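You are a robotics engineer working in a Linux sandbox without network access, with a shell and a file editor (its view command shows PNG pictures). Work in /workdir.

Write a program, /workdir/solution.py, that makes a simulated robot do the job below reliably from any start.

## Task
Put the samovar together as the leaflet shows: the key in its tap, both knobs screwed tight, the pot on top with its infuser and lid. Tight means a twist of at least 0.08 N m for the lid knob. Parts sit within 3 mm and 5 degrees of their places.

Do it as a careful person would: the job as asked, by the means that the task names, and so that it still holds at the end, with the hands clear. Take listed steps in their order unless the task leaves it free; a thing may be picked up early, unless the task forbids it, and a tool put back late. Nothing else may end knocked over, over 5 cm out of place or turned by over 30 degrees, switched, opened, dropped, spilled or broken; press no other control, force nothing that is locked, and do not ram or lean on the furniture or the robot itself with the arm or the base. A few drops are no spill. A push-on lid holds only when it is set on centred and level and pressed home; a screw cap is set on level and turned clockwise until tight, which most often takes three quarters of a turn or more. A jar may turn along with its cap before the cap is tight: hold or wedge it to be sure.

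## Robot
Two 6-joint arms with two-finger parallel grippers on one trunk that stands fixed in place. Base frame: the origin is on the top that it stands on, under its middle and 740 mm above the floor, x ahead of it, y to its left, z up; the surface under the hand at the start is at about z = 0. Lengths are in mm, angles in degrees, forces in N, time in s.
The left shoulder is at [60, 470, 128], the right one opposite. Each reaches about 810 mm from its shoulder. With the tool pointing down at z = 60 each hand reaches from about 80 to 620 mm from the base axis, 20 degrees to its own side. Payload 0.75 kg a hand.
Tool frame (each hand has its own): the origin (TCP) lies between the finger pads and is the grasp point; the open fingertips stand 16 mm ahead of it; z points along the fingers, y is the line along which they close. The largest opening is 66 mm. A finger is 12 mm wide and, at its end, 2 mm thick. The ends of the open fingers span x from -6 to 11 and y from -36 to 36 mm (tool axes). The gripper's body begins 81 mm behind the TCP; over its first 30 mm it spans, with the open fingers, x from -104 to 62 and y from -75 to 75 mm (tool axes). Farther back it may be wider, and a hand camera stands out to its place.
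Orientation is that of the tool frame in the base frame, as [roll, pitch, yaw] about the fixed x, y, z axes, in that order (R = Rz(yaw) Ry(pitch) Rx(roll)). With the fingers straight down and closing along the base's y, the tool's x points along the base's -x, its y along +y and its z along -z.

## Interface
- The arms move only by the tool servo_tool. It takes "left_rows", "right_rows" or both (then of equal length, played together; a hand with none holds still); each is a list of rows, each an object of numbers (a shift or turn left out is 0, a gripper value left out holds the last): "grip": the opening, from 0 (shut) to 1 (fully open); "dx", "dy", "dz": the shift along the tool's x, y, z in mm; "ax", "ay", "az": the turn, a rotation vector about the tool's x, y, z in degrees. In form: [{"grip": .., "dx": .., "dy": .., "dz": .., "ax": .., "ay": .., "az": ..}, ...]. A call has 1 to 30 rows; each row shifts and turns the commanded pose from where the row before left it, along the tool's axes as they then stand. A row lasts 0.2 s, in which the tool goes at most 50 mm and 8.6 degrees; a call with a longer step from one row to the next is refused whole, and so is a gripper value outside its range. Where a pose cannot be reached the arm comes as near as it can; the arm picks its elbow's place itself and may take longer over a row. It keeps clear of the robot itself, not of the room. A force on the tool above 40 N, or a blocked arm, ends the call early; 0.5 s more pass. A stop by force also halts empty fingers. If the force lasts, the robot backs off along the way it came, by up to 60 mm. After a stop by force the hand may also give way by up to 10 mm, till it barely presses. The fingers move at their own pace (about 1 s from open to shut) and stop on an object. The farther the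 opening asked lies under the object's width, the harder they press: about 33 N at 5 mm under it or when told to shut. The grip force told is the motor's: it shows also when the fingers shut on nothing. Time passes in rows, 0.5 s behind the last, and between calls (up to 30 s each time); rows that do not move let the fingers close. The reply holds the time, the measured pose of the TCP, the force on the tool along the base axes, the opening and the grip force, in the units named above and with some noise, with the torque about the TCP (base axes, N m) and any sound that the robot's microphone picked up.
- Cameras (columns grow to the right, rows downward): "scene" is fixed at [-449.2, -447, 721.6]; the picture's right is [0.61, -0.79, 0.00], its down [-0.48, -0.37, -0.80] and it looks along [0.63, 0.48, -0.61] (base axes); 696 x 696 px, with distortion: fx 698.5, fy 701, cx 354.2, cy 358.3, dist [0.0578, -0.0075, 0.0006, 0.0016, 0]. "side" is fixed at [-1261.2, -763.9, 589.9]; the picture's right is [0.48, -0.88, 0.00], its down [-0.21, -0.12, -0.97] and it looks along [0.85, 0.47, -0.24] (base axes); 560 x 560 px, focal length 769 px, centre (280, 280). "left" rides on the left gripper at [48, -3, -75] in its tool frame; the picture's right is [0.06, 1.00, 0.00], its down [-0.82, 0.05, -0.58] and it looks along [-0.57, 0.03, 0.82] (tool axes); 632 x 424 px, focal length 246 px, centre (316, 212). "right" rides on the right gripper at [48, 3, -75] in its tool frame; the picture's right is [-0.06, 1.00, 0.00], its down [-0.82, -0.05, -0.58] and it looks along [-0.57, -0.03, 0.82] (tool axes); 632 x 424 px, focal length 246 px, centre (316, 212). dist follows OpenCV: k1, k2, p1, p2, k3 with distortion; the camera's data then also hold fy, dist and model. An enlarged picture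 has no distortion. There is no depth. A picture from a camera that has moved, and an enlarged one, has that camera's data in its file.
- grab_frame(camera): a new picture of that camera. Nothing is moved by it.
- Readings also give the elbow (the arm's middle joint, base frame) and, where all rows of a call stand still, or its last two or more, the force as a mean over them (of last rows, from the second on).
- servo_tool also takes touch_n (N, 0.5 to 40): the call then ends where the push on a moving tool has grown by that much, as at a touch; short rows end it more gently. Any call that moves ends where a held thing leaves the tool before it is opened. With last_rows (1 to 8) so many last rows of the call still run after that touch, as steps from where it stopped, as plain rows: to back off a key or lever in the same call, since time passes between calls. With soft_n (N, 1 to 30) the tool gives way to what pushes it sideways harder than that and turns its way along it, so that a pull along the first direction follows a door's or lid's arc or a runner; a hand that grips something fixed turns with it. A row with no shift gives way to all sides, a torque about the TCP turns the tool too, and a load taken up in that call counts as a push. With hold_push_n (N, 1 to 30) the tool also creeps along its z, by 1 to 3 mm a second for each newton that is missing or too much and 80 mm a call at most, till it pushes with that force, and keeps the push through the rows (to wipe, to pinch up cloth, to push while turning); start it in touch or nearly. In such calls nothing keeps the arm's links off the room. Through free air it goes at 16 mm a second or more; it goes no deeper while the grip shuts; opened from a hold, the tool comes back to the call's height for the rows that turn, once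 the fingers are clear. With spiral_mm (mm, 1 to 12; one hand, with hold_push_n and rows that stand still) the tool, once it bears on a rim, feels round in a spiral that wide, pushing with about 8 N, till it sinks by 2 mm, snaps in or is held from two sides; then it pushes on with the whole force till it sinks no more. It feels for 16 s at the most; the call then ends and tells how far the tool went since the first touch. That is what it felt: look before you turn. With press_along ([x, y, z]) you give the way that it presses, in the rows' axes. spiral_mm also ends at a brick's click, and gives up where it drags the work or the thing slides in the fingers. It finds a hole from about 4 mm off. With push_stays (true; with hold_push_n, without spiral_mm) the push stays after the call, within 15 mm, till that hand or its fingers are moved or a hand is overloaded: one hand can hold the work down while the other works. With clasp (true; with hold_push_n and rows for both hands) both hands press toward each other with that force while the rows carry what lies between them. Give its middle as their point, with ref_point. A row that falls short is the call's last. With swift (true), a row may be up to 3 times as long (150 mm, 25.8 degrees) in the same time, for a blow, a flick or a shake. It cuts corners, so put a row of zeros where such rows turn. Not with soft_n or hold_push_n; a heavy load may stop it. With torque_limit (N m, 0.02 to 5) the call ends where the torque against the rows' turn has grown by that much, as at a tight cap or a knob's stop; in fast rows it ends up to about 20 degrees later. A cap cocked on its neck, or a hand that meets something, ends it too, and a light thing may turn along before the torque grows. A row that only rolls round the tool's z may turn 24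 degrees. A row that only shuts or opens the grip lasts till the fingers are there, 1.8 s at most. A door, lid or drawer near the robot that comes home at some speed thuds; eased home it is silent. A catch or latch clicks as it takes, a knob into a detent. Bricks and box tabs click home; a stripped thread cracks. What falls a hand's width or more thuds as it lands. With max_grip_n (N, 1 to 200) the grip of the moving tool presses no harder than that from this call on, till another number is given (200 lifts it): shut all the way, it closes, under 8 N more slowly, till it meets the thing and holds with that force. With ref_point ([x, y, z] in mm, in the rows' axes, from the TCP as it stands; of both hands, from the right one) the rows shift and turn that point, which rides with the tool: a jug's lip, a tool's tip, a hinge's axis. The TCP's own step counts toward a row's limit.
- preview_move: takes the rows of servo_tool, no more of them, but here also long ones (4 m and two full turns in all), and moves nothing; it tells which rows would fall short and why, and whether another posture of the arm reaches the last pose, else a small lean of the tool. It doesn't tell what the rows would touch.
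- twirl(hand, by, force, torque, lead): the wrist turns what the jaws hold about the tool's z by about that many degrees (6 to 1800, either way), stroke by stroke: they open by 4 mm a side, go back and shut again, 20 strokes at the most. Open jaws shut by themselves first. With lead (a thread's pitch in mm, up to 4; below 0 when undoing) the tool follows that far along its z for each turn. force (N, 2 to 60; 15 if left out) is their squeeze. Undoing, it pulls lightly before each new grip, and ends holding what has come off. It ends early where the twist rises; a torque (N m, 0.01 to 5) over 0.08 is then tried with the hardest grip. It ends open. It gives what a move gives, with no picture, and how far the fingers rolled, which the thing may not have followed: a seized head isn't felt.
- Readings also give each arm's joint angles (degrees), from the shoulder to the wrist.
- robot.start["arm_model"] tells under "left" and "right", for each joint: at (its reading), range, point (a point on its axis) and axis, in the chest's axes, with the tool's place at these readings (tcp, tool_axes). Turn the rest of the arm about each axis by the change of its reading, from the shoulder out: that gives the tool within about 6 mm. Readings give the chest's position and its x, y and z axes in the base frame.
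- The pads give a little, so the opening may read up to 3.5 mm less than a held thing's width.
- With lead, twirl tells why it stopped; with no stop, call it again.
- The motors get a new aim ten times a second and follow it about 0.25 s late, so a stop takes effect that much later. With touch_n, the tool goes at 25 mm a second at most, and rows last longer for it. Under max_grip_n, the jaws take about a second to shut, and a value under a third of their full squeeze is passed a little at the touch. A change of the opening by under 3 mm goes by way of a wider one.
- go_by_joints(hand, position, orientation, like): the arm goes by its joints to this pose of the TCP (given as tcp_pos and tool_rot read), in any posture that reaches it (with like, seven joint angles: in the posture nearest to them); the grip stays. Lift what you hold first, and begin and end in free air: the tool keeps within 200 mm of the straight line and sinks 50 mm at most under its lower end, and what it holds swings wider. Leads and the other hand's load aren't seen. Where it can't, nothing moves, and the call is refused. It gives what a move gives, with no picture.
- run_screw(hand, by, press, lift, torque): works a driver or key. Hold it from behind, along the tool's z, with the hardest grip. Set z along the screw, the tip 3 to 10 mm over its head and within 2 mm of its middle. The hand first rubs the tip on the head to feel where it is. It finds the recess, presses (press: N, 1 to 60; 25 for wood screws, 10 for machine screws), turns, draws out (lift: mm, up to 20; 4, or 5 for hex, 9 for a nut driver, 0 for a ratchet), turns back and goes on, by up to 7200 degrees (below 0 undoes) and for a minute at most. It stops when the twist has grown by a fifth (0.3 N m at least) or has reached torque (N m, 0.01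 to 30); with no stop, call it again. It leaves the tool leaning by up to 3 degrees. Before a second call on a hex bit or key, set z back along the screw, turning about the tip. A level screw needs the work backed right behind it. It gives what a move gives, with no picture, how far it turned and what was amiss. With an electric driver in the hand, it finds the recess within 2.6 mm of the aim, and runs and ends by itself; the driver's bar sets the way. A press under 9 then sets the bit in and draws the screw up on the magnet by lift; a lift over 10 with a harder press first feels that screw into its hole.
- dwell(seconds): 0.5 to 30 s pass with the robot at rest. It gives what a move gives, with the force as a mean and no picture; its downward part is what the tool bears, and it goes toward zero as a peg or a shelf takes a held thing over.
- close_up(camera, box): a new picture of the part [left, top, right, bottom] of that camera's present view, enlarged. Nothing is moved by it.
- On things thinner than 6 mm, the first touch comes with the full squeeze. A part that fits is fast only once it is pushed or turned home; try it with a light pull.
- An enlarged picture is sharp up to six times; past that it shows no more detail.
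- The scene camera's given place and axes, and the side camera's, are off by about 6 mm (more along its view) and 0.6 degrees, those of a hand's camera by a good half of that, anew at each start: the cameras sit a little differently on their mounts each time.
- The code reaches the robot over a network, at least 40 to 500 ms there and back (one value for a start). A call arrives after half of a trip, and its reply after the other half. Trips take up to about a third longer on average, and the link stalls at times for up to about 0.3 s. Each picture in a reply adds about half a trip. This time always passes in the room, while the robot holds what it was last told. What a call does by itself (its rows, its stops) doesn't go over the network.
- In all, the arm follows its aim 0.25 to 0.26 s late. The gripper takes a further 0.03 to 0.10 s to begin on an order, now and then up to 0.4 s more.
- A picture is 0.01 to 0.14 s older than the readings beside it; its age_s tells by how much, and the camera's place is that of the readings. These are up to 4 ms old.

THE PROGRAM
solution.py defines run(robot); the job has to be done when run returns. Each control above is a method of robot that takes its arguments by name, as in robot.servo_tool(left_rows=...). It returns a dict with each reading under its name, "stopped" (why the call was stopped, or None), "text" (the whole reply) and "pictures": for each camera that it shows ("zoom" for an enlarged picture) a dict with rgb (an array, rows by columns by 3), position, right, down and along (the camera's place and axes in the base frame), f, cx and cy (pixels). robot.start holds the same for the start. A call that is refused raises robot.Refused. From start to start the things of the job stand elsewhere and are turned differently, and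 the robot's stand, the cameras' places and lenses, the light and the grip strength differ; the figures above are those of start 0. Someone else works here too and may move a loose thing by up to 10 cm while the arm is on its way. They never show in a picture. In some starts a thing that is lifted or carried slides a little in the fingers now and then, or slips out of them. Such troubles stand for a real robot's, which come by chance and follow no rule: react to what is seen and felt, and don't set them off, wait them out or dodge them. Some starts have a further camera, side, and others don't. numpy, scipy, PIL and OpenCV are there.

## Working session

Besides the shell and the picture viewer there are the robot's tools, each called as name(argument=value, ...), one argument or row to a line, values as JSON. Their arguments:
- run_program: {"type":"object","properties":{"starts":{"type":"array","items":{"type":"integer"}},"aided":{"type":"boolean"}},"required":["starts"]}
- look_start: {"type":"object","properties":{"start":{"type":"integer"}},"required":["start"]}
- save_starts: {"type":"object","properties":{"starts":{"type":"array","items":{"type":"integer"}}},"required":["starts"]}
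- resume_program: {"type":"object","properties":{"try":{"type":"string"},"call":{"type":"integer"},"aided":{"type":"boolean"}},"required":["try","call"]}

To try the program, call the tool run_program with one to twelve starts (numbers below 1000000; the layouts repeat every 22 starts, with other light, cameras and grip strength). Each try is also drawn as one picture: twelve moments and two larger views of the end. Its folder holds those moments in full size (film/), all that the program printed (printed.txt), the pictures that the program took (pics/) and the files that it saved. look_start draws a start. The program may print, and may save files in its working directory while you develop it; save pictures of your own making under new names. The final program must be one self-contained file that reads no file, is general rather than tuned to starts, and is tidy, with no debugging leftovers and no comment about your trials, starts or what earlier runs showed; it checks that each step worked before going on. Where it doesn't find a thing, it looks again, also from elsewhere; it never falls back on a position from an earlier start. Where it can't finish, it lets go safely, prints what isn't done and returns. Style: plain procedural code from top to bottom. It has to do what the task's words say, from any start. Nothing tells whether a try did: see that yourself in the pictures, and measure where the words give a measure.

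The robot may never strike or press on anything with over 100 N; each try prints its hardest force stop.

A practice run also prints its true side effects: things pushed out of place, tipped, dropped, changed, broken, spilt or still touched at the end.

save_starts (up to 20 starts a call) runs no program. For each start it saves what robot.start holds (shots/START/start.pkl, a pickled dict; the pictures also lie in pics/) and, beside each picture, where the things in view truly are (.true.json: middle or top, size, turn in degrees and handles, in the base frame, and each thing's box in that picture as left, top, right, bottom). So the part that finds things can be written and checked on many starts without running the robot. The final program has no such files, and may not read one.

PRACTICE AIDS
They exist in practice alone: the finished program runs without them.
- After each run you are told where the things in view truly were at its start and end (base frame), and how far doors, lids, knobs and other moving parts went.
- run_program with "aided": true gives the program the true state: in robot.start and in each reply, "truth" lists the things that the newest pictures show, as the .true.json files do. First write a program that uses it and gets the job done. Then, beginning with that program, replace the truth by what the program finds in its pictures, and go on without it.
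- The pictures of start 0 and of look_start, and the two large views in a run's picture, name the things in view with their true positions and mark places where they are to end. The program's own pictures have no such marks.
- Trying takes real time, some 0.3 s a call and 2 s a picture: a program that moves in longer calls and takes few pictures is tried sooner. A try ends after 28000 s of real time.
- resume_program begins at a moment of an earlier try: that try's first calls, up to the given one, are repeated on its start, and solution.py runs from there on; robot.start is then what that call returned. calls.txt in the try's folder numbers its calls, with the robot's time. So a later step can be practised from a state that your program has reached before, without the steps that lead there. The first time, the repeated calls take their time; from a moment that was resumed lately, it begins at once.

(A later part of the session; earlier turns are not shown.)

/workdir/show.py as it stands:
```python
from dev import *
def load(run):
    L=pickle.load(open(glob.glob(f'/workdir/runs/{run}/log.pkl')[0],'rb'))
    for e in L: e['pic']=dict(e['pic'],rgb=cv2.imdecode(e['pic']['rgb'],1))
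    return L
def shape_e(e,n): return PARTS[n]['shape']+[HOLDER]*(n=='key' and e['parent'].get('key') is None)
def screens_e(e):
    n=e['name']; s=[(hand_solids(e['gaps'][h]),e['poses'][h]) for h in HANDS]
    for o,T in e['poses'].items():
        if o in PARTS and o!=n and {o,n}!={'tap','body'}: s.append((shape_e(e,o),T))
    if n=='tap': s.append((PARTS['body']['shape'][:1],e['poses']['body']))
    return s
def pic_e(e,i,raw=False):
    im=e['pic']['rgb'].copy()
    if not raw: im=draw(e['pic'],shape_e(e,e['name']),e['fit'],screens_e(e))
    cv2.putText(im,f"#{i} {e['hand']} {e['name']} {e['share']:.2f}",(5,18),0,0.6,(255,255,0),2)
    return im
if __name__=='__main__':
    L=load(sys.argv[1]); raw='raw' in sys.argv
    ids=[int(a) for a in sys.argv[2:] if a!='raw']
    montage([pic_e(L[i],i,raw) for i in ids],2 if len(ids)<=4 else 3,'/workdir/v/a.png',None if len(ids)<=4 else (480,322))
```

```bash
cd /workdir && sed -n 331,650p p/7_job.py
```

```text
    glide(cell, hand, where(cell, hand) @ pose((0, 0, -55)), 6)
    cell['task'] = None


def ways_down(cell, name, grip, tilt):
    """Poses for a part with this tilt between the fingers: where parts as large have been, or in its holder."""
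    part, corners = PARTS[name], corners_of(name)
    turns = [pose(turn=(0, 0, a)) @ pose(turn=tilt * unit(grip[:3, 1] * (1, 1, 0))) for a in range(0, 360, 15)]
    if name == 'key' and tilt == 0 and 'holder' in cell['pose']:
        return [pose(where(cell, 'holder')[:3, 3]) @ turn for turn in turns]
    if abs(tilt) > part['rights'] and min(abs(abs(tilt) - np.abs(part['lies']))) > 12:
        return []
    return [resting(name, turn, spot, corners) for size, spot in cell['emptied'] if size >= part['size']
            for turn in turns if (turn @ grip)[2, 2] < -0.4]


def plan_rest(cell, hand, name, grip, tilts):
    """A free pose on the table for a part, with the first of the tilts that the hand can give it, if any."""
    part, corners = PARTS[name], corners_of(name)[::5]
    for tilt in tilts:
        cylinders = obstacles(cell, hand, [name] + ['holder'] * (name == 'key' and tilt == 0))
        best, best_merit = None, -np.inf
        for T in ways_down(cell, name, grip, tilt):
            merit = grip_merit(cell, hand, name, T, grip, 45, cylinders)
            if merit > FEASIBLE and room_round(moved(T, corners) + (0, 0, 20), cylinders) > 10:
                if abs(tilt) > max(part['rights'], FALLEN):
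                    for turn, slant in ((0, 40), (180, -30)):
                        tool = pointing(moved(T, part['grip']), np.degrees(np.arctan2(*-T[1::-1, 2])) + turn, slant)
                        merit += max(grip_merit(cell, hand, name, T, inv(T) @ tool, 45, cylinders), -30)
                if merit > best_merit:
                    best, best_merit = T, merit
        if best is not None:
            return best


def set_down(cell, hand, name):
    """Puts the held part on the table, to be found and gripped anew."""
    park(cell, OTHER[hand])
    rest = plan_rest(cell, hand, name, inv(cell['pose'][name]), sorted(range(-175, 181, 5), key=abs))
    if rest is None:
        raise RuntimeError('there is no place to put it down')
    level = inv(rest) @ pose(rest[:3, 3])
    travel(cell, hand, pose((0, 0, 40)) @ rest @ inv(cell['pose'][name]))
    measure_load(cell, hand, name)
    if name == 'key' and lean(rest) < FALLEN and look(cell, hand, 'holder'):
        rest[:3, 3] = where(cell, 'holder')[:3, 3]
    settle(cell, hand, pose(rest[:3, 3] + (0, 0, 28)), cell['pose'][name] @ level, 0.8, 5)
    lower(cell, hand, cell['pose'][name] @ level, pose(rest[:3, 3] - (0, 0, 4)))
    lose(cell, name)
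    let_go(cell, hand, name)


def watch(cell, hand, name, seat):
    """Brings the other hand to where its camera sees the part go onto its seat."""
    other = OTHER[hand]
    points = moved(seat @ inv(cell['pose'][name]), np.r_[HAND_POINTS[::3], [(0, 0, 0)]])
    keep_off = [(x, y, 45, z - 40, z + 110) for x, y, z in points] + bulk_at(name, pose((0, 0, 30)) @ seat)
    goal = vantage(cell, other, moved(seat, (0, 0, 15 + PARTS[name]['entry'])), 170 + PARTS[name]['size'],
                   (65, 55, 75, 45, 35), 0, keep_off)
    if goal is not None:
        travel(cell, other, goal)


def is_seated(cell, hand, name, rise):
    """Measures where a part has come to rest on its support, and tells whether that is this far over its seat."""
    part = PARTS[name]
    place = inv(where(cell, part['support'])) @ pose((0, 0, rise)) @ seat_of(cell, name)
    place = pose(place[:3, 3], (0, 0, heading(place) if part['symmetry'] else 0))
    set_thing(cell, name, part['support'], place, spread(2, 2, 2, 2, 2, 3 if part['symmetry'] else 0.01))
    loosen(cell, hand, PLAY / 4)
    for eye in (hand, OTHER[hand]):
        look(cell, eye, part['support'], 0.4)
    if not any([look(cell, eye, name) for eye in (hand, OTHER[hand])]):
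        loosen(cell, name, spread(3, 3, 6, 8, 8, 8 if part['symmetry'] else 0))
        if not any([look(cell, eye, name) for eye in (hand, OTHER[hand])]):
            return None
    off = between(place, cell['pose'][name])
    return bool(np.linalg.norm(off[:3]) < 3 and np.linalg.norm(off[3:]) < 4.5)


def look_again(cell, name, rise):
    """Checks from another side a part that was left on its support; one that is not seen there is lost."""
    hand = nearer_hand(cell, name)
    goal = vantage(cell, hand, moved(seat_of(cell, name), (0, 0, 20)), 190, (45, 35, 55, 25))
    if goal is not None:
        travel(cell, hand, goal)
    seated = is_seated(cell, hand, name, rise)
    if seated is None:
        lose(cell, name)
    return seated


def get_in_hand(cell, name):
    """Grips a part, setting it down and gripping anew till the grip suits its seat. Returns the hand and the turn."""
    for _ in range(5):
        if cell['parent'].get(name) not in HANDS:
            pick_up(cell, name)
        hand = cell['parent'][name]
        turn = plan_turn(cell, hand, name, inv(cell['pose'][name]))
        if turn is not None:
            return hand, turn
        set_down(cell, hand, name)
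    raise RuntimeError('no grip suits its place')


def fit_part(cell, name):
    """Takes a part from where it is to its seat."""
    rise = THREAD * ('knob' in name)
    if cell['parent'].get(name) == PARTS[name]['support'] and look_again(cell, name, rise):
        return
    hand, turn = get_in_hand(cell, name)
    watch(cell, hand, name, seat_of(cell, name) @ turn)
    bring_home(cell, hand, name, turn)
    hand_over(cell, name, PARTS[name]['support'], np.zeros((6, 6)))
    let_go(cell, hand, name)
    if not is_seated(cell, hand, name, rise):
        raise RuntimeError('it is not seen to sit right')


# ---------------------------------------------------------------- screwing the knobs on

TIGHT = 0.145  # N m beyond the friction of a free turn; the task asks for 0.08
ROLL = np.eye(6)[5]
LID_SHIFT = spread(0.7, 0.7, 0.1, 0.1, 0.1, 2)


def twist_felt(cell, hand):
    return -np.dot(cell['reply'][hand + '_wrist_torque'], read_tool(cell['reply'], hand)[:3, 2])


def roll_on(cell, hand, pace, free):
    """Rolls the wrist clockwise to its limit, degree by degree where the twist rises; True once the knob is tight."""
    arm, careful, felt = cell[hand], 0, [0, 0]
    posture = arm_joints(arm, arm['command']) * (1 - ROLL)
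    while arm['joints'][5] < HIGHEST[5] - 8 or (careful and arm['joints'][5] < HIGHEST[5]):
        roll = arm_joints(arm, arm['command'])[5]
        if careful:
            drive(cell, hand, [posture + (roll + 1) * ROLL] * 2)
            careful -= 1
            felt.append(twist_felt(cell, hand))
            if np.mean(felt[-3:]) > np.median(free) + TIGHT:
                return True
        else:
            angles = np.minimum(np.arange(roll + pace, HIGHEST[5] - 3 + pace, pace)[:29], HIGHEST[5] - 3)
            rows = [posture + angle * ROLL for angle in (*angles, angles[-1])]
            if drive(cell, hand, rows, torque_limit=0.07) or twist_felt(cell, hand) > np.median(free) + 0.08:
                careful = 25
            else:
                free.append(twist_felt(cell, hand))
    return False


def bear_down(cell, hand, depth):
    """Commands the tool to this depth under where it is, which makes the soft arm press."""
    arm = cell[hand]
    lowered = pose((0, 0, read_tool(cell['reply'], hand)[2, 3] - depth - arm['command'][2, 3])) @ arm['command']
    drive(cell, hand, [np.r_[arm_joints(arm, lowered)[:5], arm['joints'][5]]] * 3)


def turn_stroke(cell, hand, pace, free):
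    """One stroke of the wrist, pressing down so that the lid stays put; True once the knob is tight."""
    bear_down(cell, hand, 9)
    tight = roll_on(cell, hand, pace, free)
    bear_down(cell, hand, -2)
    return tight


def over_knob(cell, hand, name):
    """The upright tool pose on a knob with the wrist wound back as far as it goes."""
    grip = pointing(KNOB['grip'], 0, 0) @ pose((0, 0, -11))
    tools = [pose(where(cell, name)[:3, 3], (0, 0, turn)) @ grip for turn in range(0, 360, 5)]
    return min(tools, key=lambda tool: (joints_for(cell, hand, tool)[5] - LOWEST[5] - 4) % 360)


def grip_again(cell, hand, name):
    """Opens, winds the wrist back, measures the knob and shuts on it again."""
    arm = cell[hand]
    set_gap(cell, hand, open_gap(name, cell['width']))
    joints = arm_joints(arm, arm['command'])
    wound = np.r_[joints[:5], joints_for(cell, hand, over_knob(cell, hand, name))[5]]
    drive(cell, hand, [*np.linspace(joints, wound, int(abs(wound - joints)[5] / 8) + 3), wound, wound])
    loosen(cell, hand, PLAY)
    loosen(cell, 'lid', LID_SHIFT / 4)
    loosen(cell, name, spread(0, 0, 0.7, 0, 0, 0))
    must_see(cell, hand, name)
    look(cell, hand, 'lid', 0.2)
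    settle(cell, hand, over_knob(cell, hand, name), pose(), 1, 1.2)
    set_gap(cell, hand, 0)
    if not holds(cell, hand):
        raise RuntimeError('the grip missed')


def look_over(cell, hand, name):
    """Measures the lid or the pot, which may have turned, and the rest of the samovar from one place above."""
    goal = vantage(cell, hand, moved(where(cell, name), (0, -10, 0)), 215, (25, 15, 35))
    if goal is not None:
        travel(cell, hand, goal)
    loosen(cell, hand, PLAY)
    loosen(cell, name, 2 * LID_SHIFT + spread(0, 0, 1, 1, 1, 4))
    for other in ('body', 'tap', 'left knob', 'right knob', 'lid', 'pot'):
        if rides_on(cell, other, 'body'):
            look(cell, hand, other, 0.25)


def screw_tight(cell, name):
    """Screws a knob that stands on its stud down, stroke by stroke, more slowly as it nears the lid."""
    if cell['parent'].get(name) != 'lid':
        fit_part(cell, name)
    hand, free = nearer_hand(cell, name), [0.04]
    set_thing(cell, name, 'lid', pose((0, 0, THREAD / 2)) @ pose(PARTS[name]['seat']), spread(0.3, 0.3, 2, 1, 1, 0.01))
    take_hold(cell, hand, name, inv(where(cell, name)) @ over_knob(cell, hand, name))
    for pace in (8, 8, 8, 5, 3, 3, 3, 3):
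        if turn_stroke(cell, hand, pace, free):
            let_go(cell, hand, name)
            look_over(cell, hand, 'lid')
            if not is_seated(cell, hand, name, 0):
                raise RuntimeError('it is not seen to sit right')
            return
        grip_again(cell, hand, name)
    raise RuntimeError('it does not get tight')


def turned(cell, name):
    return abs(between(seat_of(cell, name), where(cell, name))[5])


def square(cell, name):
    """Where the work on the lid or the pot has turned it, turns it back to the samovar's heading."""
    support = PARTS[name]['support']
    for _ in range(3):
        if cell['parent'].get(name) != support or lean(cell['pose'][name]) > 3:
            fit_part(cell, name)
            look_over(cell, nearer_hand(cell, name), name)
        if turned(cell, name) < 2.5:
            return
        hand, grip = choose_grip(cell, name)
        take_hold(cell, hand, name, grip)
        point = inv(where(cell, hand)) @ where(cell, name)
        for _ in range(4):
            steer(cell, hand, between(where(cell, hand) @ point, seat_of(cell, name)) * (0.7, 0.7, 0, 0, 0, 0.8), point)
        set_thing(cell, name, support, inv(where(cell, support)) @ seat_of(cell, name), LID_SHIFT)
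        let_go(cell, hand, name)
        look_over(cell, hand, name)
    if turned(cell, name) > 4:
        raise RuntimeError('it stays turned')


# ---------------------------------------------------------------- the job

STEPS = [(fit_part, 'key'), (fit_part, 'lid'), (square, 'lid'),
         (fit_part, 'left knob'), (screw_tight, 'left knob'), (square, 'lid'),
         (fit_part, 'right knob'), (screw_tight, 'right knob'), (square, 'lid'),
         (fit_part, 'crown'), (fit_part, 'pot'), (fit_part, 'infuser'), (square, 'pot'), (fit_part, 'pot lid')]


def recover(cell):
    """After a mishap: goes on once with a part that is still seen in the hand, else puts it down or lets go."""
    if cell['task'] is None:
        return
    hand, name = cell['task']
    loosen(cell, hand, PLAY)
    if cell['parent'].get(name) == hand:
        set_gap(cell, hand, 0)
        if holds(cell, hand):
            cell['mishaps'] += 1
            if not measure_load(cell, hand, name) or cell['mishaps'] > 1:
                set_down(cell, hand, name)
            return
        if 'body' in cell['pose'] and np.hypot(*between(seat_of(cell, name), where(cell, name))[:2]) < 30:
            hand_over(cell, name, PARTS[name]['support'], np.zeros((6, 6)))
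        else:
            lose(cell, name)
    let_go(cell, hand, name)


def prepare(cell):
    """Finds whatever is not known: the parts on both sides, and the samovar."""
    for hand in HANDS:
        if not cell[hand]['measured']:
            park(cell, hand)
            survey(cell, hand, LOOSE[hand])
    if 'body' not in cell['pose']:
        measure_body(cell, [hand for hand in HANDS if not len(held_points(cell, hand))])


def attempt(cell, step, name, tries):
    """Does a step, recovering from its mishaps; True if it is done."""
    for _ in range(tries):
        try:
            recover(cell)
            step(cell, name)
            return True
        except (RuntimeError, cell['robot'].Refused) as trouble:
            print(f'{name}: {trouble}')
    return False


def withdraw(cell, hand):
    """Puts down whatever the hand holds and takes it out of the way."""
    for name in parts_known(cell):
        if cell['parent'][name] == hand:
            set_down(cell, hand, name)
    park(cell, hand)


def run(robot):
    cell, to_do = new_cell(robot), list(STEPS)

    def next_step(cell, name):
        prepare(cell)
        to_do[0][0](cell, name)

    while to_do and attempt(cell, next_step, to_do[0][1], 6):
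        del to_do[0]
    for hand in HANDS:
        attempt(cell, withdraw, hand, 3)
    if to_do:
        print('Not done:', ', '.join(dict.fromkeys(name for _, name in to_do)))
    else:
        print('The samovar is put together.')
```

```bash
cd /workdir && cat trace.py stack.py tr.sh build.sh; ls; ls runs 2>/dev/null | tail -5; ls tries 2>/dev/null | tail
```

```text
# ---- development tracing
import pickle as _pk, traceback as _tb
np.set_printoptions(precision=1,suppress=True,linewidth=200)
_LOG=[]; _C={}; _OUT=open('trace.txt','w')
def say(*a): print(f"[{_C.get('n',0)}]",*a,file=_OUT,flush=True)
def _wrap(name,after=None,before=None):
    f=globals()[name]
    def g(*a,**k):
        if before: before(*a,**k)
        r=f(*a,**k)
        if after: after(r,*a,**k)
        return r
    globals()[name]=g
def _photo(r,cell,hand,*a): _C['pic']=_C.get('pic',-1)+1; r['id']=_C['pic']
def _match(r,cell,hand,picture,name,search=None):
    sh,(sl,ex,tw,left)=r; T=relative(cell,hand+' camera',name)[0]
    sig=float(np.sqrt(tw@np.linalg.inv(ex)@tw)); W=where(cell,name)[:3,:3]
    say(f"  see {hand} {name} #{len(_LOG)} share {sh:.2f} sig {sig:.1f} d",W@tw[:3],W@tw[3:],'search' if search is not None else '')
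    view=inv(where(cell,hand+' camera'))
    _LOG.append(dict(hand=hand,name=name,pid=picture['id'],pic=dict(picture,rgb=cv2.imencode('.jpg',picture['rgb'],[1,97,cv2.IMWRITE_JPEG_SAMPLING_FACTOR,cv2.IMWRITE_JPEG_SAMPLING_FACTOR_444])[1]),T=T,fit=twisted(T,tw),expected=ex,share=sh,search=search,parent=dict(cell['parent']),truth=dict(_C.get('truth',{})),call=_C.get('n',0),
        poses={n:view@where(cell,n) for n in parts_known(cell)+list(HANDS)},view=view,gaps={h:cell[h]['gap'] for h in HANDS},joints=cell[hand]['joints'].copy(),way=cell[hand]['way'].copy()))
_wrap('photo',_photo); _wrap('match_part',_match)
_wrap('look',lambda r,c,h,n,*a: r is None and say('  unseen',h,n))
_wrap('look_at_fingers',lambda r,c,h: say('fingers',h,r,between(c[h]['mount'],c['pose'][h+' camera'])))
_wrap('confirm',lambda r,c,h,n,p: say('confirm',h,n,r,p[:3,3],round(lean(p)),(where(c,n)[:3,3],round(heading(where(c,n)),1),'lean',round(lean(where(c,n)),1),_tr(n)) if r else ''))
def _tr(n): return [(t['centre'],t['tilt']) for k,t in _C.get('truth',{}).items() if n.split()[-1] in k and (n!='lid' or k=='samovar lid')]
def _plan(r,c,h,n): say('plan',h,n,None) if r is None else say('plan',h,n,'tilt',round(np.degrees(np.arctan2(-r[2,0],-r[2,2]))),'tool',round(180-lean(where(c,n)@r)),'joints',joints_for(c,h,where(c,n)@r))
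_wrap('plan_grip',_plan); _wrap('plan_pinch',_plan)
_wrap('plan_rest',lambda r,c,h,n,g,t: len(t)>1 and r is not None and say('REST',h,n,r[:3,3],'lean',round(lean(r)),'joints',joints_for(c,h,r@g)))
_wrap('plan_turn',lambda r,c,h,n,g: r is not None and say('turn',h,n,round(heading(r)),'joints',joints_for(c,h,seat_of(c,n)@r@g)))
_wrap('travel',lambda r,c,h,g: say('travel',h,g[:3,3],'miss',between(where(c,h),g)))
_wrap('settle',lambda r,c,h,g,p,*a: say('settle',_C['n']-_C['n0'],'miss',between(where(c,h)@p,g)),lambda *a:_C.update(n0=_C['n']))
_wrap('set_gap',lambda r,c,h,g: say('gap',h,round(g,1),c[h]['gap'],c['reply'][h+'_gripper_force']))
def _steer(r,c,h,m,p):
    if _C.get('seat') is not None: say('   low',between(_C['seat'],where(c,h)@p),c['reply'][h+'_mean force'])
_wrap('steer',_steer)
_wrap('lower',lambda r,*a:(_C.update(seat=None),say('lowered',round(r,1))),lambda c,h,n,s,*a,**k:_C.update(seat=s))
_cs=is_seated
def is_seated(c,h,n,rise):
    try: return _cs(c,h,n,rise)
    finally:
        if n in c['pose']: say('SEAT',n,between(seat_of(c,n),where(c,n))[[0,1,2,5]],'lean',round(lean(where(c,n)),1),'lidyaw',round(heading(c['pose']['lid']),1),'TRUTH',' '.join(f"{k.split()[-1][:5]}:{t['centre'][0]:.0f},{t['centre'][1]:.0f},{t['foot_top_z'][0]:.0f}/{t['yaw']:.0f}/{t['tilt']}" for k,t in _C.get('truth',{}).items() if t['centre'][2]>90 and 'leaflet' not in k))
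_wrap('new_cell',lambda r,rb:_C.update(cell=r))
_DR=[]
def _tk(c):
    T=_C.get('truth',{}); k=[t for n,t in T.items() if 'knob' in n and t['centre'][2]>150]; h=where(c,c['task'][0])[:3,3]
    k=min(k,key=lambda t:np.linalg.norm(t['centre']-h)) if k else dict(yaw=0)
    return f"lid {T['samovar lid']['yaw']-T['brass samovar']['yaw']:.0f} knob {(k['yaw']-T['samovar lid']['yaw'])%360:.0f}" if 'samovar lid' in T else ''
def _drive(r,c,h,ps,**k):
    a=c[h]; rp=c['reply']; _DR.append(dict(call=_C['n'],hand=h,n=len(ps),cmd=arm_joints(a,a['command']),q=a['joints'].copy(),way=a['way'].copy(),err=a['error'].copy(),f=rp.get(h+'_mean force',rp[h+'_ft_force']),tq=rp[h+'_wrist_torque'],t=rp.get('t')))
    if _C.get('rolling'): say('ROLL' if k else 'roll','STOP' if r else '',round(a['joints'][5],1),round(twist_felt(c,h),3),'fz',round(_DR[-1]['f'][2]),_tk(c))
_wrap('drive',_drive)
_wrap('roll_on',lambda r,*a:_C.update(rolling=0),lambda *a:_C.update(rolling=1))
_wrap('let_go',lambda r,c,h,n:_C.update(rolling=0))
_wrap('is_on_stud',lambda r,c,h,n: say('STUD',r,between(seat_of(c,n),where(c,n))[:3],round(lean(where(c,n)),1)))
_wrap('measure_over_seat',lambda r,c,h,n: say('surprise',round(r,1)))
_wrap('look_over',lambda r,c,h,m: say('LID',m,between(seat_of(c,m),where(c,m)),[(t['centre'],t['yaw']) for n,t in _C.get('truth',{}).items() if n in('samovar lid','brass samovar','flowered samovar pot')]))
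_print=print
def print(*a,**k):
    _print(*a,**k)
    if not k and 'cell' in _C: say('TROUBLE',*a,[(n,t['centre'],t['tilt']) for n,t in _C.get('truth',{}).items() if a and (str(a[0]).split(':')[0].split() or ['?'])[-1] in n])
_run=run
class _Spy:
    def __init__(s,r): s.r=r; s.start=r.start; s.Refused=r.Refused
    def __getattr__(s,k):
        def f(**a):
            _C['n']=_C.get('n',0)+1; r=getattr(s.r,k)(**a)
            T=_C.setdefault('truth',{}); new=r.get('truth') or []
            if any(t['name']=='lid knob' for t in new): [T.pop(n) for n in list(T) if 'knob' in n]
            for i,t in enumerate(new): T[t['name']+(str(i) if t['name']=='lid knob' else '')]=t
            odd=[l for l in r['text'].split('\n') if not l.startswith(('t:','left_','right_','chest ','left joints allow','right joints allow')) and 'f, cx and cy' not in l and l.strip()]
            if (r['stopped'] or odd) and k!='grab_frame': say('!!',k,r['stopped'],odd)
            if k=='twirl': say('twirl',a,r[a['hand']+'_tcp_pos'],r[a['hand']+'_tool_rot'],r[a['hand']+'_finger_gap'])
            return r
        return f
def run(robot):
    try: _run(_Spy(robot))
    except Exception: say(_tb.format_exc()); print(_tb.format_exc()[-300:])
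    c=_C['cell']; say('END',{n:(where(c,n)[:3,3].round(1).tolist(),round(heading(where(c,n)),1)) for n in parts_known(c)},[c[h]['error'] for h in HANDS])
    _pk.dump(_LOG,open('log.pkl','wb')); _pk.dump(_DR,open('drive.pkl','wb'))
import sys,glob,re,numpy as np
for f in sorted(sum((glob.glob(f'/workdir/runs/{r}_start*/trace.txt') for r in sys.argv[1:]),[])):
    L=[l for l in open(f) if 'SEAT pot lid' in l]
    if not L: continue
    items=re.findall(r'(\w+):(-?\d+),(-?\d+),(-?\d+)/(-?\d+)/(\d+)',L[-1].split('TRUTH')[1])
    b=[i for i in items if i[0]=='samov'][0]; yaw=np.radians(int(b[4])); ey=np.array([-np.sin(yaw),np.cos(yaw)]); ex=np.array([np.cos(yaw),np.sin(yaw)])
    ax=np.array(b[1:3],float)+36.3*ey; out=[]
    for i in items:
        if i[0] in('samov','key') or 'knob' in i[0]: continue
        d=np.array(i[1:3],float)-ax-(ex if i[0]=='pot' else 0); out.append(f"{i[0]}{i[3]} {d[0]:4.1f},{d[1]:4.1f} t{i[5]}"+(f" y{int(i[4])-int(b[4]):2d}" if i[3] in('176','177') or i[0]=='pot' else ''))
    print(f.split('/')[-2].ljust(12),' | '.join(out))
#!/bin/bash
# brief trace: tr.sh RUN START [regex] [width]
grep -E "SEAT|TROUBLE|lowered|!!|Error|${3:-XXXX}" runs/$1_start$2/trace.txt | grep -v "the torque grew" | cut -c1-${4:-200}
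#!/bin/bash
cd /workdir; cat p/[0-9]_*.py > solution.py; [ "$1" = final ] || cat trace.py >> solution.py; python -c "import ast;ast.parse(open('solution.py').read())"
build.sh
dev.py
drop_stat.py
drop_test.py
ed.py
mk.sh
mock.py
p
p_026
p_before_tipped
pics
prev_test.py
runs
sh2.py
shots
show.py
solution.py
src
stack.py
start0
t1.py
t10.py
t11.py
t12.py
t13.py
t14.py
t15.py
t16.py
t17.py
t18.py
t19.py
t2.py
t20.py
t21.py
t22.py
t23.py
t24.py
t25.py
t26.py
t27.py
t28.py
t29.py
t3.py
t30.py
t4.py
t5.py
t6.py
t7.py
t8.py
t9.py
tools_m.py
tr.sh
trace.py
v
v1.py
v2.py
027_start29
027_start30
027_start31
027_start33
027_start36
```

```bash
cd /workdir && grep -nE "TROUBLE|confirm|REST|plan |!!|gap|lowered" runs/027_start16/trace.txt | cut -c1-260 | sed -n 1,120p; python stack.py 026 027
```

```text
8:[6] confirm left lid True [201.  289.    4.2] 0 (array([211.3, 292.3,   0.1]), np.float64(-89.8), 'lean', 0.0, [([208.0, 293.0, 26.0], 0)])
12:[7] confirm left key True [ 63.  239.    8.2] 0 (array([ 62.3, 239.3,   8.2]), np.float64(89.9), 'lean', 0.0, [([59.0, 234.0, 38.0], 0)])
14:[8] confirm left left knob False [ 43.  235.    4.2] 0 
16:[9] confirm left left knob False [127.  299.    4.2] 0 
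18:[10] confirm left left knob False [ 41.  219.    4.2] 0 
20:[11] confirm left right knob False [ 43.  237.    4.2] 0 
22:[12] confirm left right knob False [127.  299.    4.2] 0 
24:[13] confirm left right knob False [ 81.  227.    4.2] 0 
27:[16] confirm left left knob True [ 73.  295.    4.2] 0 (array([ 72.4, 293.3,   4.2]), np.float64(0.0), 'lean', 0.0, [([71.0, 350.0, 18.0], 0), ([73.0, 295.0, 18.0], 0)])
29:[17] confirm left right knob False [ 59.  215.    4.2] 0 
31:[18] confirm left right knob True [ 77.  343.    4.2] 0 (array([ 73.8, 346.3,   4.2]), np.float64(0.0), 'lean', 0.0, [([71.0, 350.0, 18.0], 0), ([73.0, 295.0, 18.0], 0)])
38:[23] confirm right pot True [ 243.  -257.     4.2] 0 (array([ 246.9, -248.1,    4.2]), np.float64(-76.4), 'lean', 0.0, [([242.0, -248.0, 44.0], 0), ([187.0, -331.0, 21.0], 0)])
40:[24] confirm right crown False [253.  -21.    4.2] 0 
42:[25] confirm right crown False [221.  -21.    4.2] 0 
44:[26] confirm right crown False [179.  -21.    4.2] 0 
46:[27] confirm right pot lid False [ 191.  -331.     4.2] 0 
48:[28] confirm right infuser True [ 129.  -219.     4.2] 0 (array([ 129.8, -218.5,    4.2]), np.float64(0.0), 'lean', 0.0, [([124.0, -217.0, 26.0], 0)])
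51:[31] confirm right crown True [  99.  -323.     4.2] 0 (array([ 100. , -320.4,    4.2]), np.float64(-0.0), 'lean', 0.0, [([93.0, -321.0, 24.0], 0)])
53:[32] confirm right pot lid True [ 193.  -331.     4.2] 0 (array([ 193.3, -331.1,    4.2]), np.float64(-0.0), 'lean', 0.0, [([208.0, 293.0, 26.0], 0), ([187.0, -331.0, 21.0], 0), ([71.0, 350.0, 18.0], 0), ([73.0, 295.0, 18.0], 0)])
59:[36] confirm left body True [243.  33.   0.] 0 (array([238.5,  44.2,  -0.1]), np.float64(-93.9), 'lean', 0.0, [])
76:[50] plan left key tilt 0 tool 0 joints [-88.3  -2.9 126.9  -2.1  55.8 -89.1]
78:[52] gap left 45.6 44.7 0.0
87:[70] gap left 0 32.3 32.6
130:[98] lowered 1.0
131:[99] gap left 45.6 45.3 0.1
137:[102] plan left lid tilt 10 tool 10 joints [-50.1  -6.9 135.9   0.1  40.9  -6.8]
139:[104] gap left 64 63.2 0.0
145:[111] gap left 0 49.4 33.3
179:[134] lowered 0.8
180:[135] gap left 64 63.4 0.1
187:[139] plan left left knob tilt 0 tool 0 joints [-85.  -10.7 139.5  -2.1  50.8   7.2]
189:[141] gap left 31 30.7 0.0
195:[150] gap left 0 20.5 32.6
226:[166] lowered 3.8
249:[181] lowered -0.1
257:[184] gap left 31 31.2 0.2
264:[190] gap left 31 31.2 0.1
270:[198] gap left 0 20.6 33.2
273:[203] gap left 31 30.7 0.0
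277:[211] gap left 0 20.4 32.9
280:[216] gap left 31 30.7 0.0
284:[221] gap left 0 20.3 32.9
287:[226] gap left 31 30.2 0.1
291:[233] gap left 0 20.4 33.8
295:[239] gap left 31 31.5 0.1
299:[245] gap left 0 20.1 33.3
301:[248] !! servo_tool stopped in row 13 (left hand): the torque grew by the amount asked; the commanded pose is now the measured one ['stopped in row 13 (left hand): the torque grew by the amount asked; the commanded pose is now the measured one']
314:[261] gap left 31 31.1 0.1
326:[268] plan left right knob tilt -40 tool 40 joints [-79.   13.4 129.2  -4.4  77.   -1.3]
328:[270] gap left 31 31.1 0.1
331:[271] TROUBLE right knob: it is no longer where it was [('lid knob7', [66.0, 300.0, 18.0], 0), ('lid knob8', [239.0, 93.0, 200.0], 0)]
337:[274] confirm left right knob True [ 65.  303.    4.2] 0 (array([ 65.8, 302.2,  33.4]), np.float64(-64.7), 'lean', 171.5, [([66.0, 300.0, 18.0], 0), ([239.0, 93.0, 200.0], 0)])
338:[274] plan left right knob tilt 135 tool 37 joints [-88.   20.6 119.8  -1.7  75.8   3.7]
340:[276] gap left 31 31.1 0.0
343:[277] TROUBLE right knob: it is no longer where it was [('lid knob7', [66.0, 300.0, 18.0], 0), ('lid knob8', [239.0, 93.0, 200.0], 0)]
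349:[280] confirm left right knob True [ 65.  301.   29.9] 180 (array([ 65.9, 303.1,  33.3]), np.float64(7.7), 'lean', 173.1, [([66.0, 300.0, 18.0], 0), ([239.0, 93.0, 200.0], 0)])
350:[280] plan left right knob tilt 135 tool 38 joints [-96.4  21.3 119.9   5.5  76.4   4.8]
352:[282] gap left 31 31.1 0.0
358:[287] TROUBLE right knob: it is no longer where it was [('lid knob7', [66.0, 300.0, 18.0], 0), ('lid knob8', [239.0, 93.0, 200.0], 0)]
359:[288] gap left 31 31.1 0.0
365:[292] confirm left right knob True [ 65.  303.   29.9] 180 (array([ 66.5, 305.4,  33.2]), np.float64(8.6), 'lean', 173.6, [([66.0, 300.0, 18.0], 0), ([239.0, 93.0, 200.0], 0)])
366:[292] plan left right knob tilt 140 tool 37 joints [-59.7  14.1 129.3 -24.5  68.4 -11.4]
368:[294] gap left 31 31.1 0.1
376:[307] gap left 0 20.8 32.8
386:[309] REST left right knob [ 59.3 297.6  13.7] lean 85 joints [-133.5   22.9  134.7   38.9   74.8 -162.3]
389:[313] !! servo_tool None ["left hand out of reach, approached as far as the arm can: row 1 (row 1: the arm would meet the robot's body; short by 5.0 mm and 1.0 degrees)"]
390:[314] !! servo_tool None ["left hand out of reach, approached as far as the arm can: row 1 (row 1: the arm would meet the robot's body; short by 5.0 mm and 1.0 degrees)"]
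391:[315] !! servo_tool None ["left hand out of reach, approached as far as the arm can: row 1 (row 1: the arm would meet the robot's body; short by 4.0 mm and 0.0 degrees)"]
392:[316] !! servo_tool None ["left hand out of reach, approached as far as the arm can: row 1 (row 1: the arm would meet the robot's body; short by 4.0 mm and 1.0 degrees)"]
393:[317] !! servo_tool None ["left hand out of reach, approached as far as the arm can: row 1 (row 1: the arm would meet the robot's body; short by 5.0 mm and 1.0 degrees)"]
394:[318] !! servo_tool None ["left hand out of reach, approached as far as the arm can: row 1 (row 1: the arm would meet the robot's body; short by 5.0 mm and 1.0 degrees)"]
395:[319] !! servo_tool None ["left hand out of reach, approached as far as the arm can: row 1 (row 1: the arm would meet the robot's body; short by 3.0 mm and 1.0 degrees)"]
396:[320] !! servo_tool None ["left hand out of reach, approached as far as the arm can: row 1 (row 1: the arm would meet the robot's body; short by 4.0 mm and 1.0 degrees)"]
397:[321] !! servo_tool None ["left hand out of reach, approached as far as the arm can: row 1 (row 1: the arm would meet the robot's body; short by 4.0 mm and 0.0 degrees)"]
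428:[321] TROUBLE ^^^^^^^^^^^^^^^^^^^^^^^^^^^^^^^^^^^^^^^^^^^^^^^^^^^^^^^^^^^^^^^
026_start1   lid176  1.7,-0.6 t0 y 1 | crown197  1.7,-0.6 t0 | pot220  1.7, 0.4 t0 y 0 | infus258  0.7, 0.4 t0 | lid296  0.7, 1.4 t0
026_start10  lid176  0.7,-0.9 t0 y-1 | crown197  0.7,-0.9 t0 | pot220 -0.3,-0.9 t0 y-2 | infus258 -0.3,-0.9 t0 | lid296 -0.3,-1.9 t0
026_start12  lid176  0.7,-0.9 t0 y 0 | crown197 -0.3,-0.9 t0 | pot220  0.7,-0.9 t0 y 0 | infus258  0.7,-0.9 t0 | lid296  0.7,-0.9 t0
026_start17  lid176  1.7, 0.6 t0 y 1 | crown197  2.7,-0.4 t0 | pot220  3.7,-1.4 t0 y-4 | infus258  3.7,-1.4 t0 | lid296  3.7,-2.4 t0
026_start18  lid176 -0.2,-0.2 t0 y-1 | crown197 -0.2,-0.2 t0 | pot220 -0.2, 0.8 t0 y-1 | infus258 -0.2, 0.8 t0 | lid296 -0.2, 1.8 t0
026_start20  lid176 -0.2, 0.5 t0 y-1 | crown197  0.8, 0.5 t0 | pot220  2.7, 0.5 t0 y-1 | infus258  2.8, 1.5 t0 | lid296  3.8, 1.5 t0
026_start3   lid176 -0.1, 2.2 t0 y 0 | crown197  0.9, 2.2 t0 | pot220  0.8, 1.2 t0 y 0 | infus258  1.9, 2.2 t0 | lid296  1.9, 2.2 t0
026_start4   lid176 -1.3,-0.6 t0 y-2 | crown197 -0.3,-0.6 t0 | pot220  0.7, 0.4 t0 y 1 | infus258  0.7, 1.4 t0 | lid296  0.7, 0.4 t0
026_start6   lid176 -0.3,-1.3 t0 y-2 | crown197  0.7,-0.3 t0 | pot220  0.7,-0.3 t0 y-1 | infus258  1.7,-0.3 t0 | lid296  1.7,-0.3 t0
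027_start13  lid176  0.8,-1.5 t0 y 1 | crown197  0.8,-2.5 t0 | pot220 -0.3,-3.5 t0 y-1 | infus258 -0.2,-2.5 t0 | lid296 -0.2,-2.5 t0
027_start21  lid176  0.7,-0.3 t0 y-3 | crown197  0.7,-0.3 t0 | pot220  0.7,-0.3 t0 y-3 | infus258 -0.3, 0.7 t0 | lid296 -0.3,-0.3 t0
027_start22  lid176  1.7, 0.4 t0 y-1 | crown197  1.7, 0.4 t0 | pot220  2.7, 0.4 t0 y 0 | infus258  3.7, 0.4 t0 | lid296  4.7, 0.4 t0
027_start24  lid176  0.7, 0.3 t0 y 0 | crown197  1.7, 0.3 t0 | pot220  1.8, 2.3 t0 y 1 | infus258  2.7, 1.3 t0 | lid296  2.7, 1.3 t0
027_start27  lid176  0.7, 1.1 t0 y-3 | crown197  1.7, 1.1 t0 | pot220  2.7, 3.1 t0 y 1 | infus258  2.7, 2.1 t0 | lid296  3.7, 2.1 t0
027_start28  lid176  0.9, 0.2 t0 y-3 | crown197 -0.1, 0.2 t0 | pot220  0.8,-0.8 t0 y-1 | infus258  0.9,-0.8 t0 | lid296  0.9, 0.2 t0
027_start29  lid176 -1.3,-0.7 t0 y-1 | crown197 -1.3, 0.3 t0 | pot220 -3.2, 1.3 t0 y 1 | infus258 -3.3, 2.3 t0 | lid296 -3.3, 3.3 t0
027_start30  lid176  0.7,-1.7 t0 y 0 | crown197  1.7,-1.7 t0 | pot220  0.8,-1.7 t0 y 0 | infus258  1.7,-1.7 t0 | lid296  1.7,-2.7 t0
027_start31  lid176 -0.3, 0.9 t0 y-2 | crown197 -0.3, 0.9 t0 | pot220 -0.2, 2.9 t0 y 1 | infus258 -1.3, 2.9 t0 | lid296 -1.3, 2.9 t0
027_start33  lid176 -0.3,-1.7 t0 y 0 | crown197 -1.3,-2.7 t0 | pot220 -1.2,-2.7 t0 y 1 | infus258 -1.3,-1.7 t0 | lid296 -1.3,-2.7 t0
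027_start36  lid176  0.7, 1.4 t0 y 0 | crown197  0.7, 2.4 t0 | pot220  0.7, 4.4 t0 y 1 | infus258  1.7, 4.4 t0 | lid296  1.7, 4.4 t0
```

```bash
cd /workdir && cat sh2.py t23.py t30.py mock.py | head -250
```

```text
from show import *
# usage: sh2.py run:start:id[r] ...
ims=[]; cache={}
for a in sys.argv[1:]:
    r,s,i=a.split(':'); k=f'{r}_start{s}/'
    if k not in cache:
        cache[k]=pickle.load(open(f'/workdir/runs/{k}log.pkl','rb'))
    e=dict(cache[k][int(i.rstrip('r'))]); e['pic']=dict(e['pic'],rgb=cv2.imdecode(e['pic']['rgb'],1))
    ims.append(pic_e(e,f'{s}:{i}',i.endswith('r')))
montage(ims,2 if len(ims)<=4 else 3,'/workdir/v/a.png',None if len(ims)<=4 else (480,322))
import os,sys,pickle,glob,json,time
os.environ['OPENBLAS_NUM_THREADS']='1'
exec(''.join(open(f).read() for f in sorted(glob.glob('/workdir/p/[0-9]_*.py'))))
TN={'pot':'flowered samovar pot','pot lid':'china pot lid','crown':'samovar crown','infuser':'tea infuser','left knob':'lid knob','right knob':'lid knob','lid':'samovar lid','key':'tap key','body':'brass samovar'}
def true_cell(S):
    st=pickle.load(open(f'/workdir/shots/{S}/start.pkl','rb')); tr={}
    for f in glob.glob(f'/workdir/shots/{S}/pics/*.true.json'):
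        for t in json.load(open(f))['things']: tr[(t['name'],tuple(t['centre']))]=t
    W={n:sorted([pose(t['centre'][:2]+[t['foot_top_z'][0]+.2*(n!='body')],(0,0,t['yaw']))@pose((0,35 if n=='body' else 0,0)) for t in tr.values() if t['name']==TN[n]],key=lambda T:T[1,3])[-1 if n=='left knob' else 0] for n in TN}
    class R: start=st
    cell=new_cell(R)
    for n in W: set_thing(cell,n,None,W[n],np.eye(6))
    set_thing(cell,'tap','body',pose(PARTS['tap']['seat']),np.eye(6))
    for h in HANDS: cell[h]['joints']=joints_for(cell,h,pointing((210, 300 * SIDE[h], 260), -48 * SIDE[h], 0))
    return cell
if __name__=='__main__':
  for S in range(22):
    try: cell=true_cell(S)
    except Exception as e: print(S,e); continue
    H=where(cell,'key'); cyl=obstacles(cell,'left',['key']); out=[]
    for tilt in (-65,-60,-55,-50,50,55,60,65,70,75,80):
        g=grips_round('key',PARTS['key']['grip'],tilt)[0][0]
        m=[grip_merit(cell,'left','key',H@pose(turn=(0,0,a)),g,45,cyl) for a in range(0,360,10)]
        out.append(f"{tilt}:{max(max(m),-99):.0f}")
    print(S,H[:2,3].round(),' '.join(out))
from t23 import *
for S in (0,12,17):
    cell=true_cell(S)
    for n in ('key','lid','left knob','right knob','crown','pot','infuser','pot lid'):
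        set_thing(cell,n,PARTS[n]['support'],pose(PARTS[n]['seat']),np.eye(6))
        if n not in('right knob','pot lid'): continue
        for h in HANDS:
            for z,dist,sights in ((176,215,(25,15,35)),(190,250,(35,45,25)),(170,270,(45,35,55)),(170,270,(60,50,70))):
                g=vantage(cell,h,moved(where(cell,'body'),(0,-10,z)),dist,sights)
                if g is None: print(S,n,h,z,None); continue
                j=cell[h]['joints']; cell[h]['joints']=joints_for(cell,h,g)
                C=where(cell,h+' camera')
                print(S,n,h,z,dist,sights[0],C[:3,3].round(),' '.join(f"{m}:{share_visible(cell,h,m):.2f}" for m in parts_known(cell) if rides_on(cell,m,'body')))
                cell[h]['joints']=j
"""logic-only mock: perfect arm, fits from ground truth. usage: mock.py start [event:call_or_name ...]"""
import os,sys,pickle,glob,json,time
os.environ['OPENBLAS_NUM_THREADS']='1'
D=os.environ.get('MD','/tmp/mock'); os.makedirs(D,exist_ok=True); os.chdir(D)
exec(compile(open('/workdir/solution.py').read(),'solution.py','exec'))
TN={'pot':'flowered samovar pot','pot lid':'china pot lid','crown':'samovar crown','infuser':'tea infuser','left knob':'lid knob','right knob':'lid knob','lid':'samovar lid','key':'tap key','body':'brass samovar'}
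S=int(sys.argv[1]); EV=[a.split(':') for a in sys.argv[2:]]
st=pickle.load(open(f'/workdir/shots/{S}/start.pkl','rb')); tr={}
for f in glob.glob(f'/workdir/shots/{S}/pics/*.true.json'):
    for t in json.load(open(f))['things']: tr[(t['name'],tuple(t['centre']))]=t
W={n:sorted([pose(t['centre'][:2]+[t['foot_top_z'][0]+.2*(n!='body')],(0,0,t['yaw']))@pose((0,35 if n=='body' else 0,0)) for t in tr.values() if t['name']==TN[n]],key=lambda T:T[1,3])[-1 if n=='left knob' else 0] for n in TN}
def tw(n): return W['body']@pose(PARTS['tap']['seat']) if n=='tap' else W[n]
def seats(n):
    return [pose(moved(tw(PARTS[n]['support']),PARTS[m]['seat'])) for m in (['left knob','right knob'] if 'knob' in n else [n])]
class Mock:
    class Refused(Exception): pass
    def __init__(s):
        s.start=st; s.cmd={h:read_tool(st,h) for h in HANDS}; s.T=dict(s.cmd); s.gap=dict(left=66.2,right=66.2); s.held={}; s.t=0; s.turn={}; s.q={}; s.n=0; s.pics=0
        s.mount={h:inv(s.T[h])@read_camera(st['pictures'][h]) for h in HANDS}
    def reply(s,stopped=None,f=0,tq=0.04,still=True):
        r=dict(stopped=stopped,text='',pictures={})
        for h in HANDS:
            r[h+'_tcp_pos']=s.T[h][:3,3].tolist(); r[h+'_tool_rot']=Rotation.from_matrix(s.T[h][:3,:3]).as_euler('xyz',degrees=True).tolist()
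            r[h+'_finger_gap']=s.gap[h]; r[h+'_gripper_force']=0; r[h+'_ft_force']=[0,0,f]; r[h+'_wrist_torque']=[0,0,tq]
            if still and not stopped: r[h+'_mean force']=[0,0,f]
        return r
    def pic(s,h):
        C=s.T[h]@s.mount[h]; s.pics+=1; s.cam=C
        return dict(st['pictures'][h],position=C[:3,3],right=C[:3,0],down=C[:3,1],along=C[:3,2],C=C)
    def grab_frame(s,camera): return dict(s.reply(),pictures={camera:s.pic(camera)})
    def close_up(s,camera,box):
        assert 0<=box[0]<box[2]<=632 and 0<=box[1]<box[3]<=424,box
        return dict(stopped=None,text='',pictures={'zoom':s.pic(camera)})
    def dwell(s,seconds): return s.reply()
    def servo_tool(s,**a):
        h='left' if 'left_rows' in a else 'right'; rows=a[h+'_rows']; assert 1<=len(rows)<=30; f=0; tq=.04; s.t+=.6; s.n+=1
        for k,row in enumerate(rows):
            d=np.array([row.get(c,0) for c in ('dx','dy','dz','ax','ay','az')]); s.t+=.2
            if np.linalg.norm(d[:3])>50 or np.linalg.norm(d[3:])>(24 if abs(d[:5]).max()<1e-9 else 8.6): raise s.Refused(f'step {d}')
            s.cmd[h]=twisted(s.cmd[h],d); A=_C['cell'][h]; qc=arm_joints(A,s.cmd[h]); s.q[h]=np.clip(s.q.get(h,qc),qc-SLACK/2,qc+SLACK/2); s.T[h]=arm_frames(A,s.q[h])[-1]
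            if 'grip' in row:
                g=row['grip']*66.3; s.t+=.6
                if h in s.held and g>s.gap[h]:
                    n=s.held.pop(h)[0]
                    if moved(W[n],corners_of(n))[:,2].min()<20:
                        l=lean(W[n]); m=moved(W[n],middle_of(n)[0]); az=np.degrees(np.arctan2(W[n][1,2],W[n][0,2]))+90
                        if l<max(PARTS[n]['rights'],5)+2: W[n]=pose((*W[n][:2,3],8.2 if n=='key' else 4.2),(0,0,heading(W[n])))
                        else: W[n]=resting(n,pose(turn=(0,0,az))@pose(turn=(min(np.abs(PARTS[n]['lies']),key=lambda x:abs(x-l)),0,0)),(*m[:2],4.2),corners_of(n))
                    if n=='infuser' and W[n][2,3]>200: W[n][2,3]=seats(n)[0][2,3]
                if g<5 and h not in s.held:
                    for n in TN:
                        if n!='body':
                            p=moved(inv(W[n]),moved(s.T[h],PARTS[n]['pad'])); gp=PARTS[n]['grip']
                            if np.hypot(np.hypot(*p[:2])-abs(gp[1]),p[2]-gp[2])<(5 if lean(W[n])<20 else 50): s.held[h]=(n,inv(s.T[h])@W[n],W[n].copy())
                s.gap[h]=width_at(s.held[h][0],inv(s.held[h][1]))-1 if h in s.held else g
            if h in s.held:
                n,G,W0=s.held[h]; P=s.T[h]@G
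                on=[Q for Q in seats(n) if np.linalg.norm(P[:2,3]-Q[:2,3])<3]
                if 'knob' in n and on and P[2,3]<on[0][2,3]+5 and abs(d[5])>.5:
                    s.turn[n]=s.turn.get(n,0)+d[5]; tq=.04+max(0,s.turn[n]-1440)*.02
                    if 'torque_limit' in a and tq>.11: s.turn[n]-=4; W['lid']=W['lid']@pose(turn=(0,0,-1)); return s.reply('the torque grew by the amount asked')
                if on:
                    low=on[0][2,3]+(3*('knob' in n)+11*(n=='infuser'))*max(0,1-s.turn.get(n,0)/1440)
                    if P[2,3]<low or s.turn.get(n): f=(low-P[2,3])*2; up=pose((0,0,low-P[2,3])); P=up@P; s.T[h]=up@s.T[h]
                low=moved(P,corners_of(n))[:,2].min()
                if low<4.2: up=pose((0,0,4.2-low)); P=up@P; s.T[h]=up@s.T[h]; f=(4.2-low)*2
                W[n]=P
                for e in EV:
                    if (e[1]==n or e[1]=='knob' and 'knob' in n) and P[2,3]>W0[2,3]+70 and e[0] in('drop','side','flip','lose','slide'):
                        EV.remove(e)
                        if e[0]=='slide': s.held[h]=(n,pose((1,0,2),(0,5,0))@G,W0); break
                        del s.held[h]; s.gap[h]=0; r=PARTS[n]['size']
                        W[n]={'drop':pose((W0[0,3]+20,W0[1,3]-10*SIDE[h],4.2),(0,0,heading(W0)+30)),'lose':pose((0,0,-700)),
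                              'side':resting(n,pose(turn=(0,0,float(e[3])))@pose(turn=(float(e[2]),0,0)),(*([float(x) for x in e[4:6]] or (W0[0,3]+30*(n=='key'),W0[1,3]-40*(n=='key'))),4.2),corners_of(n)) if e[0]=='side' else 0}[e[0]]
                        return s.reply('the held thing left the tool')
            for e in EV:
                if e[0]=='move' and np.linalg.norm(s.T[h][:3,3]-W[e[1]][:3,3])<(260 if e[1]=='body' else 130) and (e[1]!='body' or h in s.held):
                    EV.remove(e); M=pose((float(e[2]),float(e[3]),0))
                    for n in TN:
                        if n==e[1] or (e[1]=='body' and W[n][2,3]>60 and n not in [x[0] for x in s.held.values()]): W[n]=M@W[n]
        return s.reply(None,f,tq,abs(d).max()<1e-6)
R=Mock()
def cands(shape): return [n for n in list(TN)+['tap'] if PARTS[n]['shape'][0] is shape[0]]
def fit(picture,shape,T,doubt,screens,search=None):
    if 'lines' in shape[0]: return np.zeros(6),doubt*.1,.9
    if shape[0] is HOLDER: return np.zeros(6),doubt,.7
    best=None
    for n in cands(shape):
        X=inv(picture['C'])@tw(n); sym=PARTS[n]['symmetry']
        k=np.arange(0,360,sym or 2); t=min((between(T,X@pose(turn=(0,0,a))) for a in k),key=lambda t:np.linalg.norm(t[3:]))
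        if not sym: t[5]=0
        if best is None or np.linalg.norm(t[:3])<np.linalg.norm(best[:3]): best=t
    if np.linalg.norm(best[:3])>12 or np.linalg.norm(best[3:])>15: return np.zeros(6),doubt,.1
    Rm=np.linalg.inv(spread(.1,.1,.1,.1,.1,.1 if sym else 1e3)); left=np.linalg.inv(np.linalg.inv(doubt)+Rm)
    return left@Rm@best,left,.7
def likely_poses(cell,hand,picture,name,squares):
    out=[]
    for n in cands(PARTS[name]['shape']):
        p=moved(inv(picture['C']),W[n][:3,3]) if 'C' in picture else None
        if p is None: return []
        if (lean(W[n])<10 or name in cell['lost']) and -5<W[n][2,3]<70 and in_view(picture,p[None],())[0] and np.linalg.norm(p)<250+3*PARTS[name]['size'] and all(np.linalg.norm(where(cell,o)[:3,3]-W[n][:3,3])>15 for o in parts_known(cell) if o!='holder'): out.append(W[n].copy() if lean(W[n])>10 else pose(W[n][:3,3]))
    return out
def likely_headings(cell,hand,picture,name,search): return [heading(W[name])]
def rest_on_floor(*a): pass
if os.path.exists('/workdir/mock_extra.py'): exec(open('/workdir/mock_extra.py').read())
if os.environ.get('ONLY'):
    n=EV[0][1].replace('knob','left knob'); order=[m for st_,m in STEPS if st_ is fit_part]; _pp=prepare
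    STEPS[:]=[(fit_part,n)]
    def prepare(c):
        new='body' not in c['pose']; _pp(c)
        for m in order[:order.index(n)]*new:
            if 'knob' in m and 'knob' in n: continue
            k=min((k for k in TN if TN[k]==TN[m]),key=lambda k:np.linalg.norm(W[k][:3,3]-where(c,m)[:3,3]))
            c['emptied'].append((PARTS[m]['size'],(*W[k][:2,3],4.2)))
            if m=='key': set_thing(c,'holder',None,where(c,m),np.eye(6))
            set_thing(c,m,PARTS[m]['support'],pose(PARTS[m]['seat']),np.eye(6)*.1); W[k]=tw(PARTS[m]['support'])@pose(PARTS[m]['seat'])
t=time.time(); run(R)
print('calls',R.n,'pics',R.pics,'sim',round(R.t),'cpu',round(time.time()-t),[n for n in W if n!='body' and min(np.linalg.norm(W[n][:3,3]-Q[:3,3]) for Q in seats(n))>3.5],EV)
```

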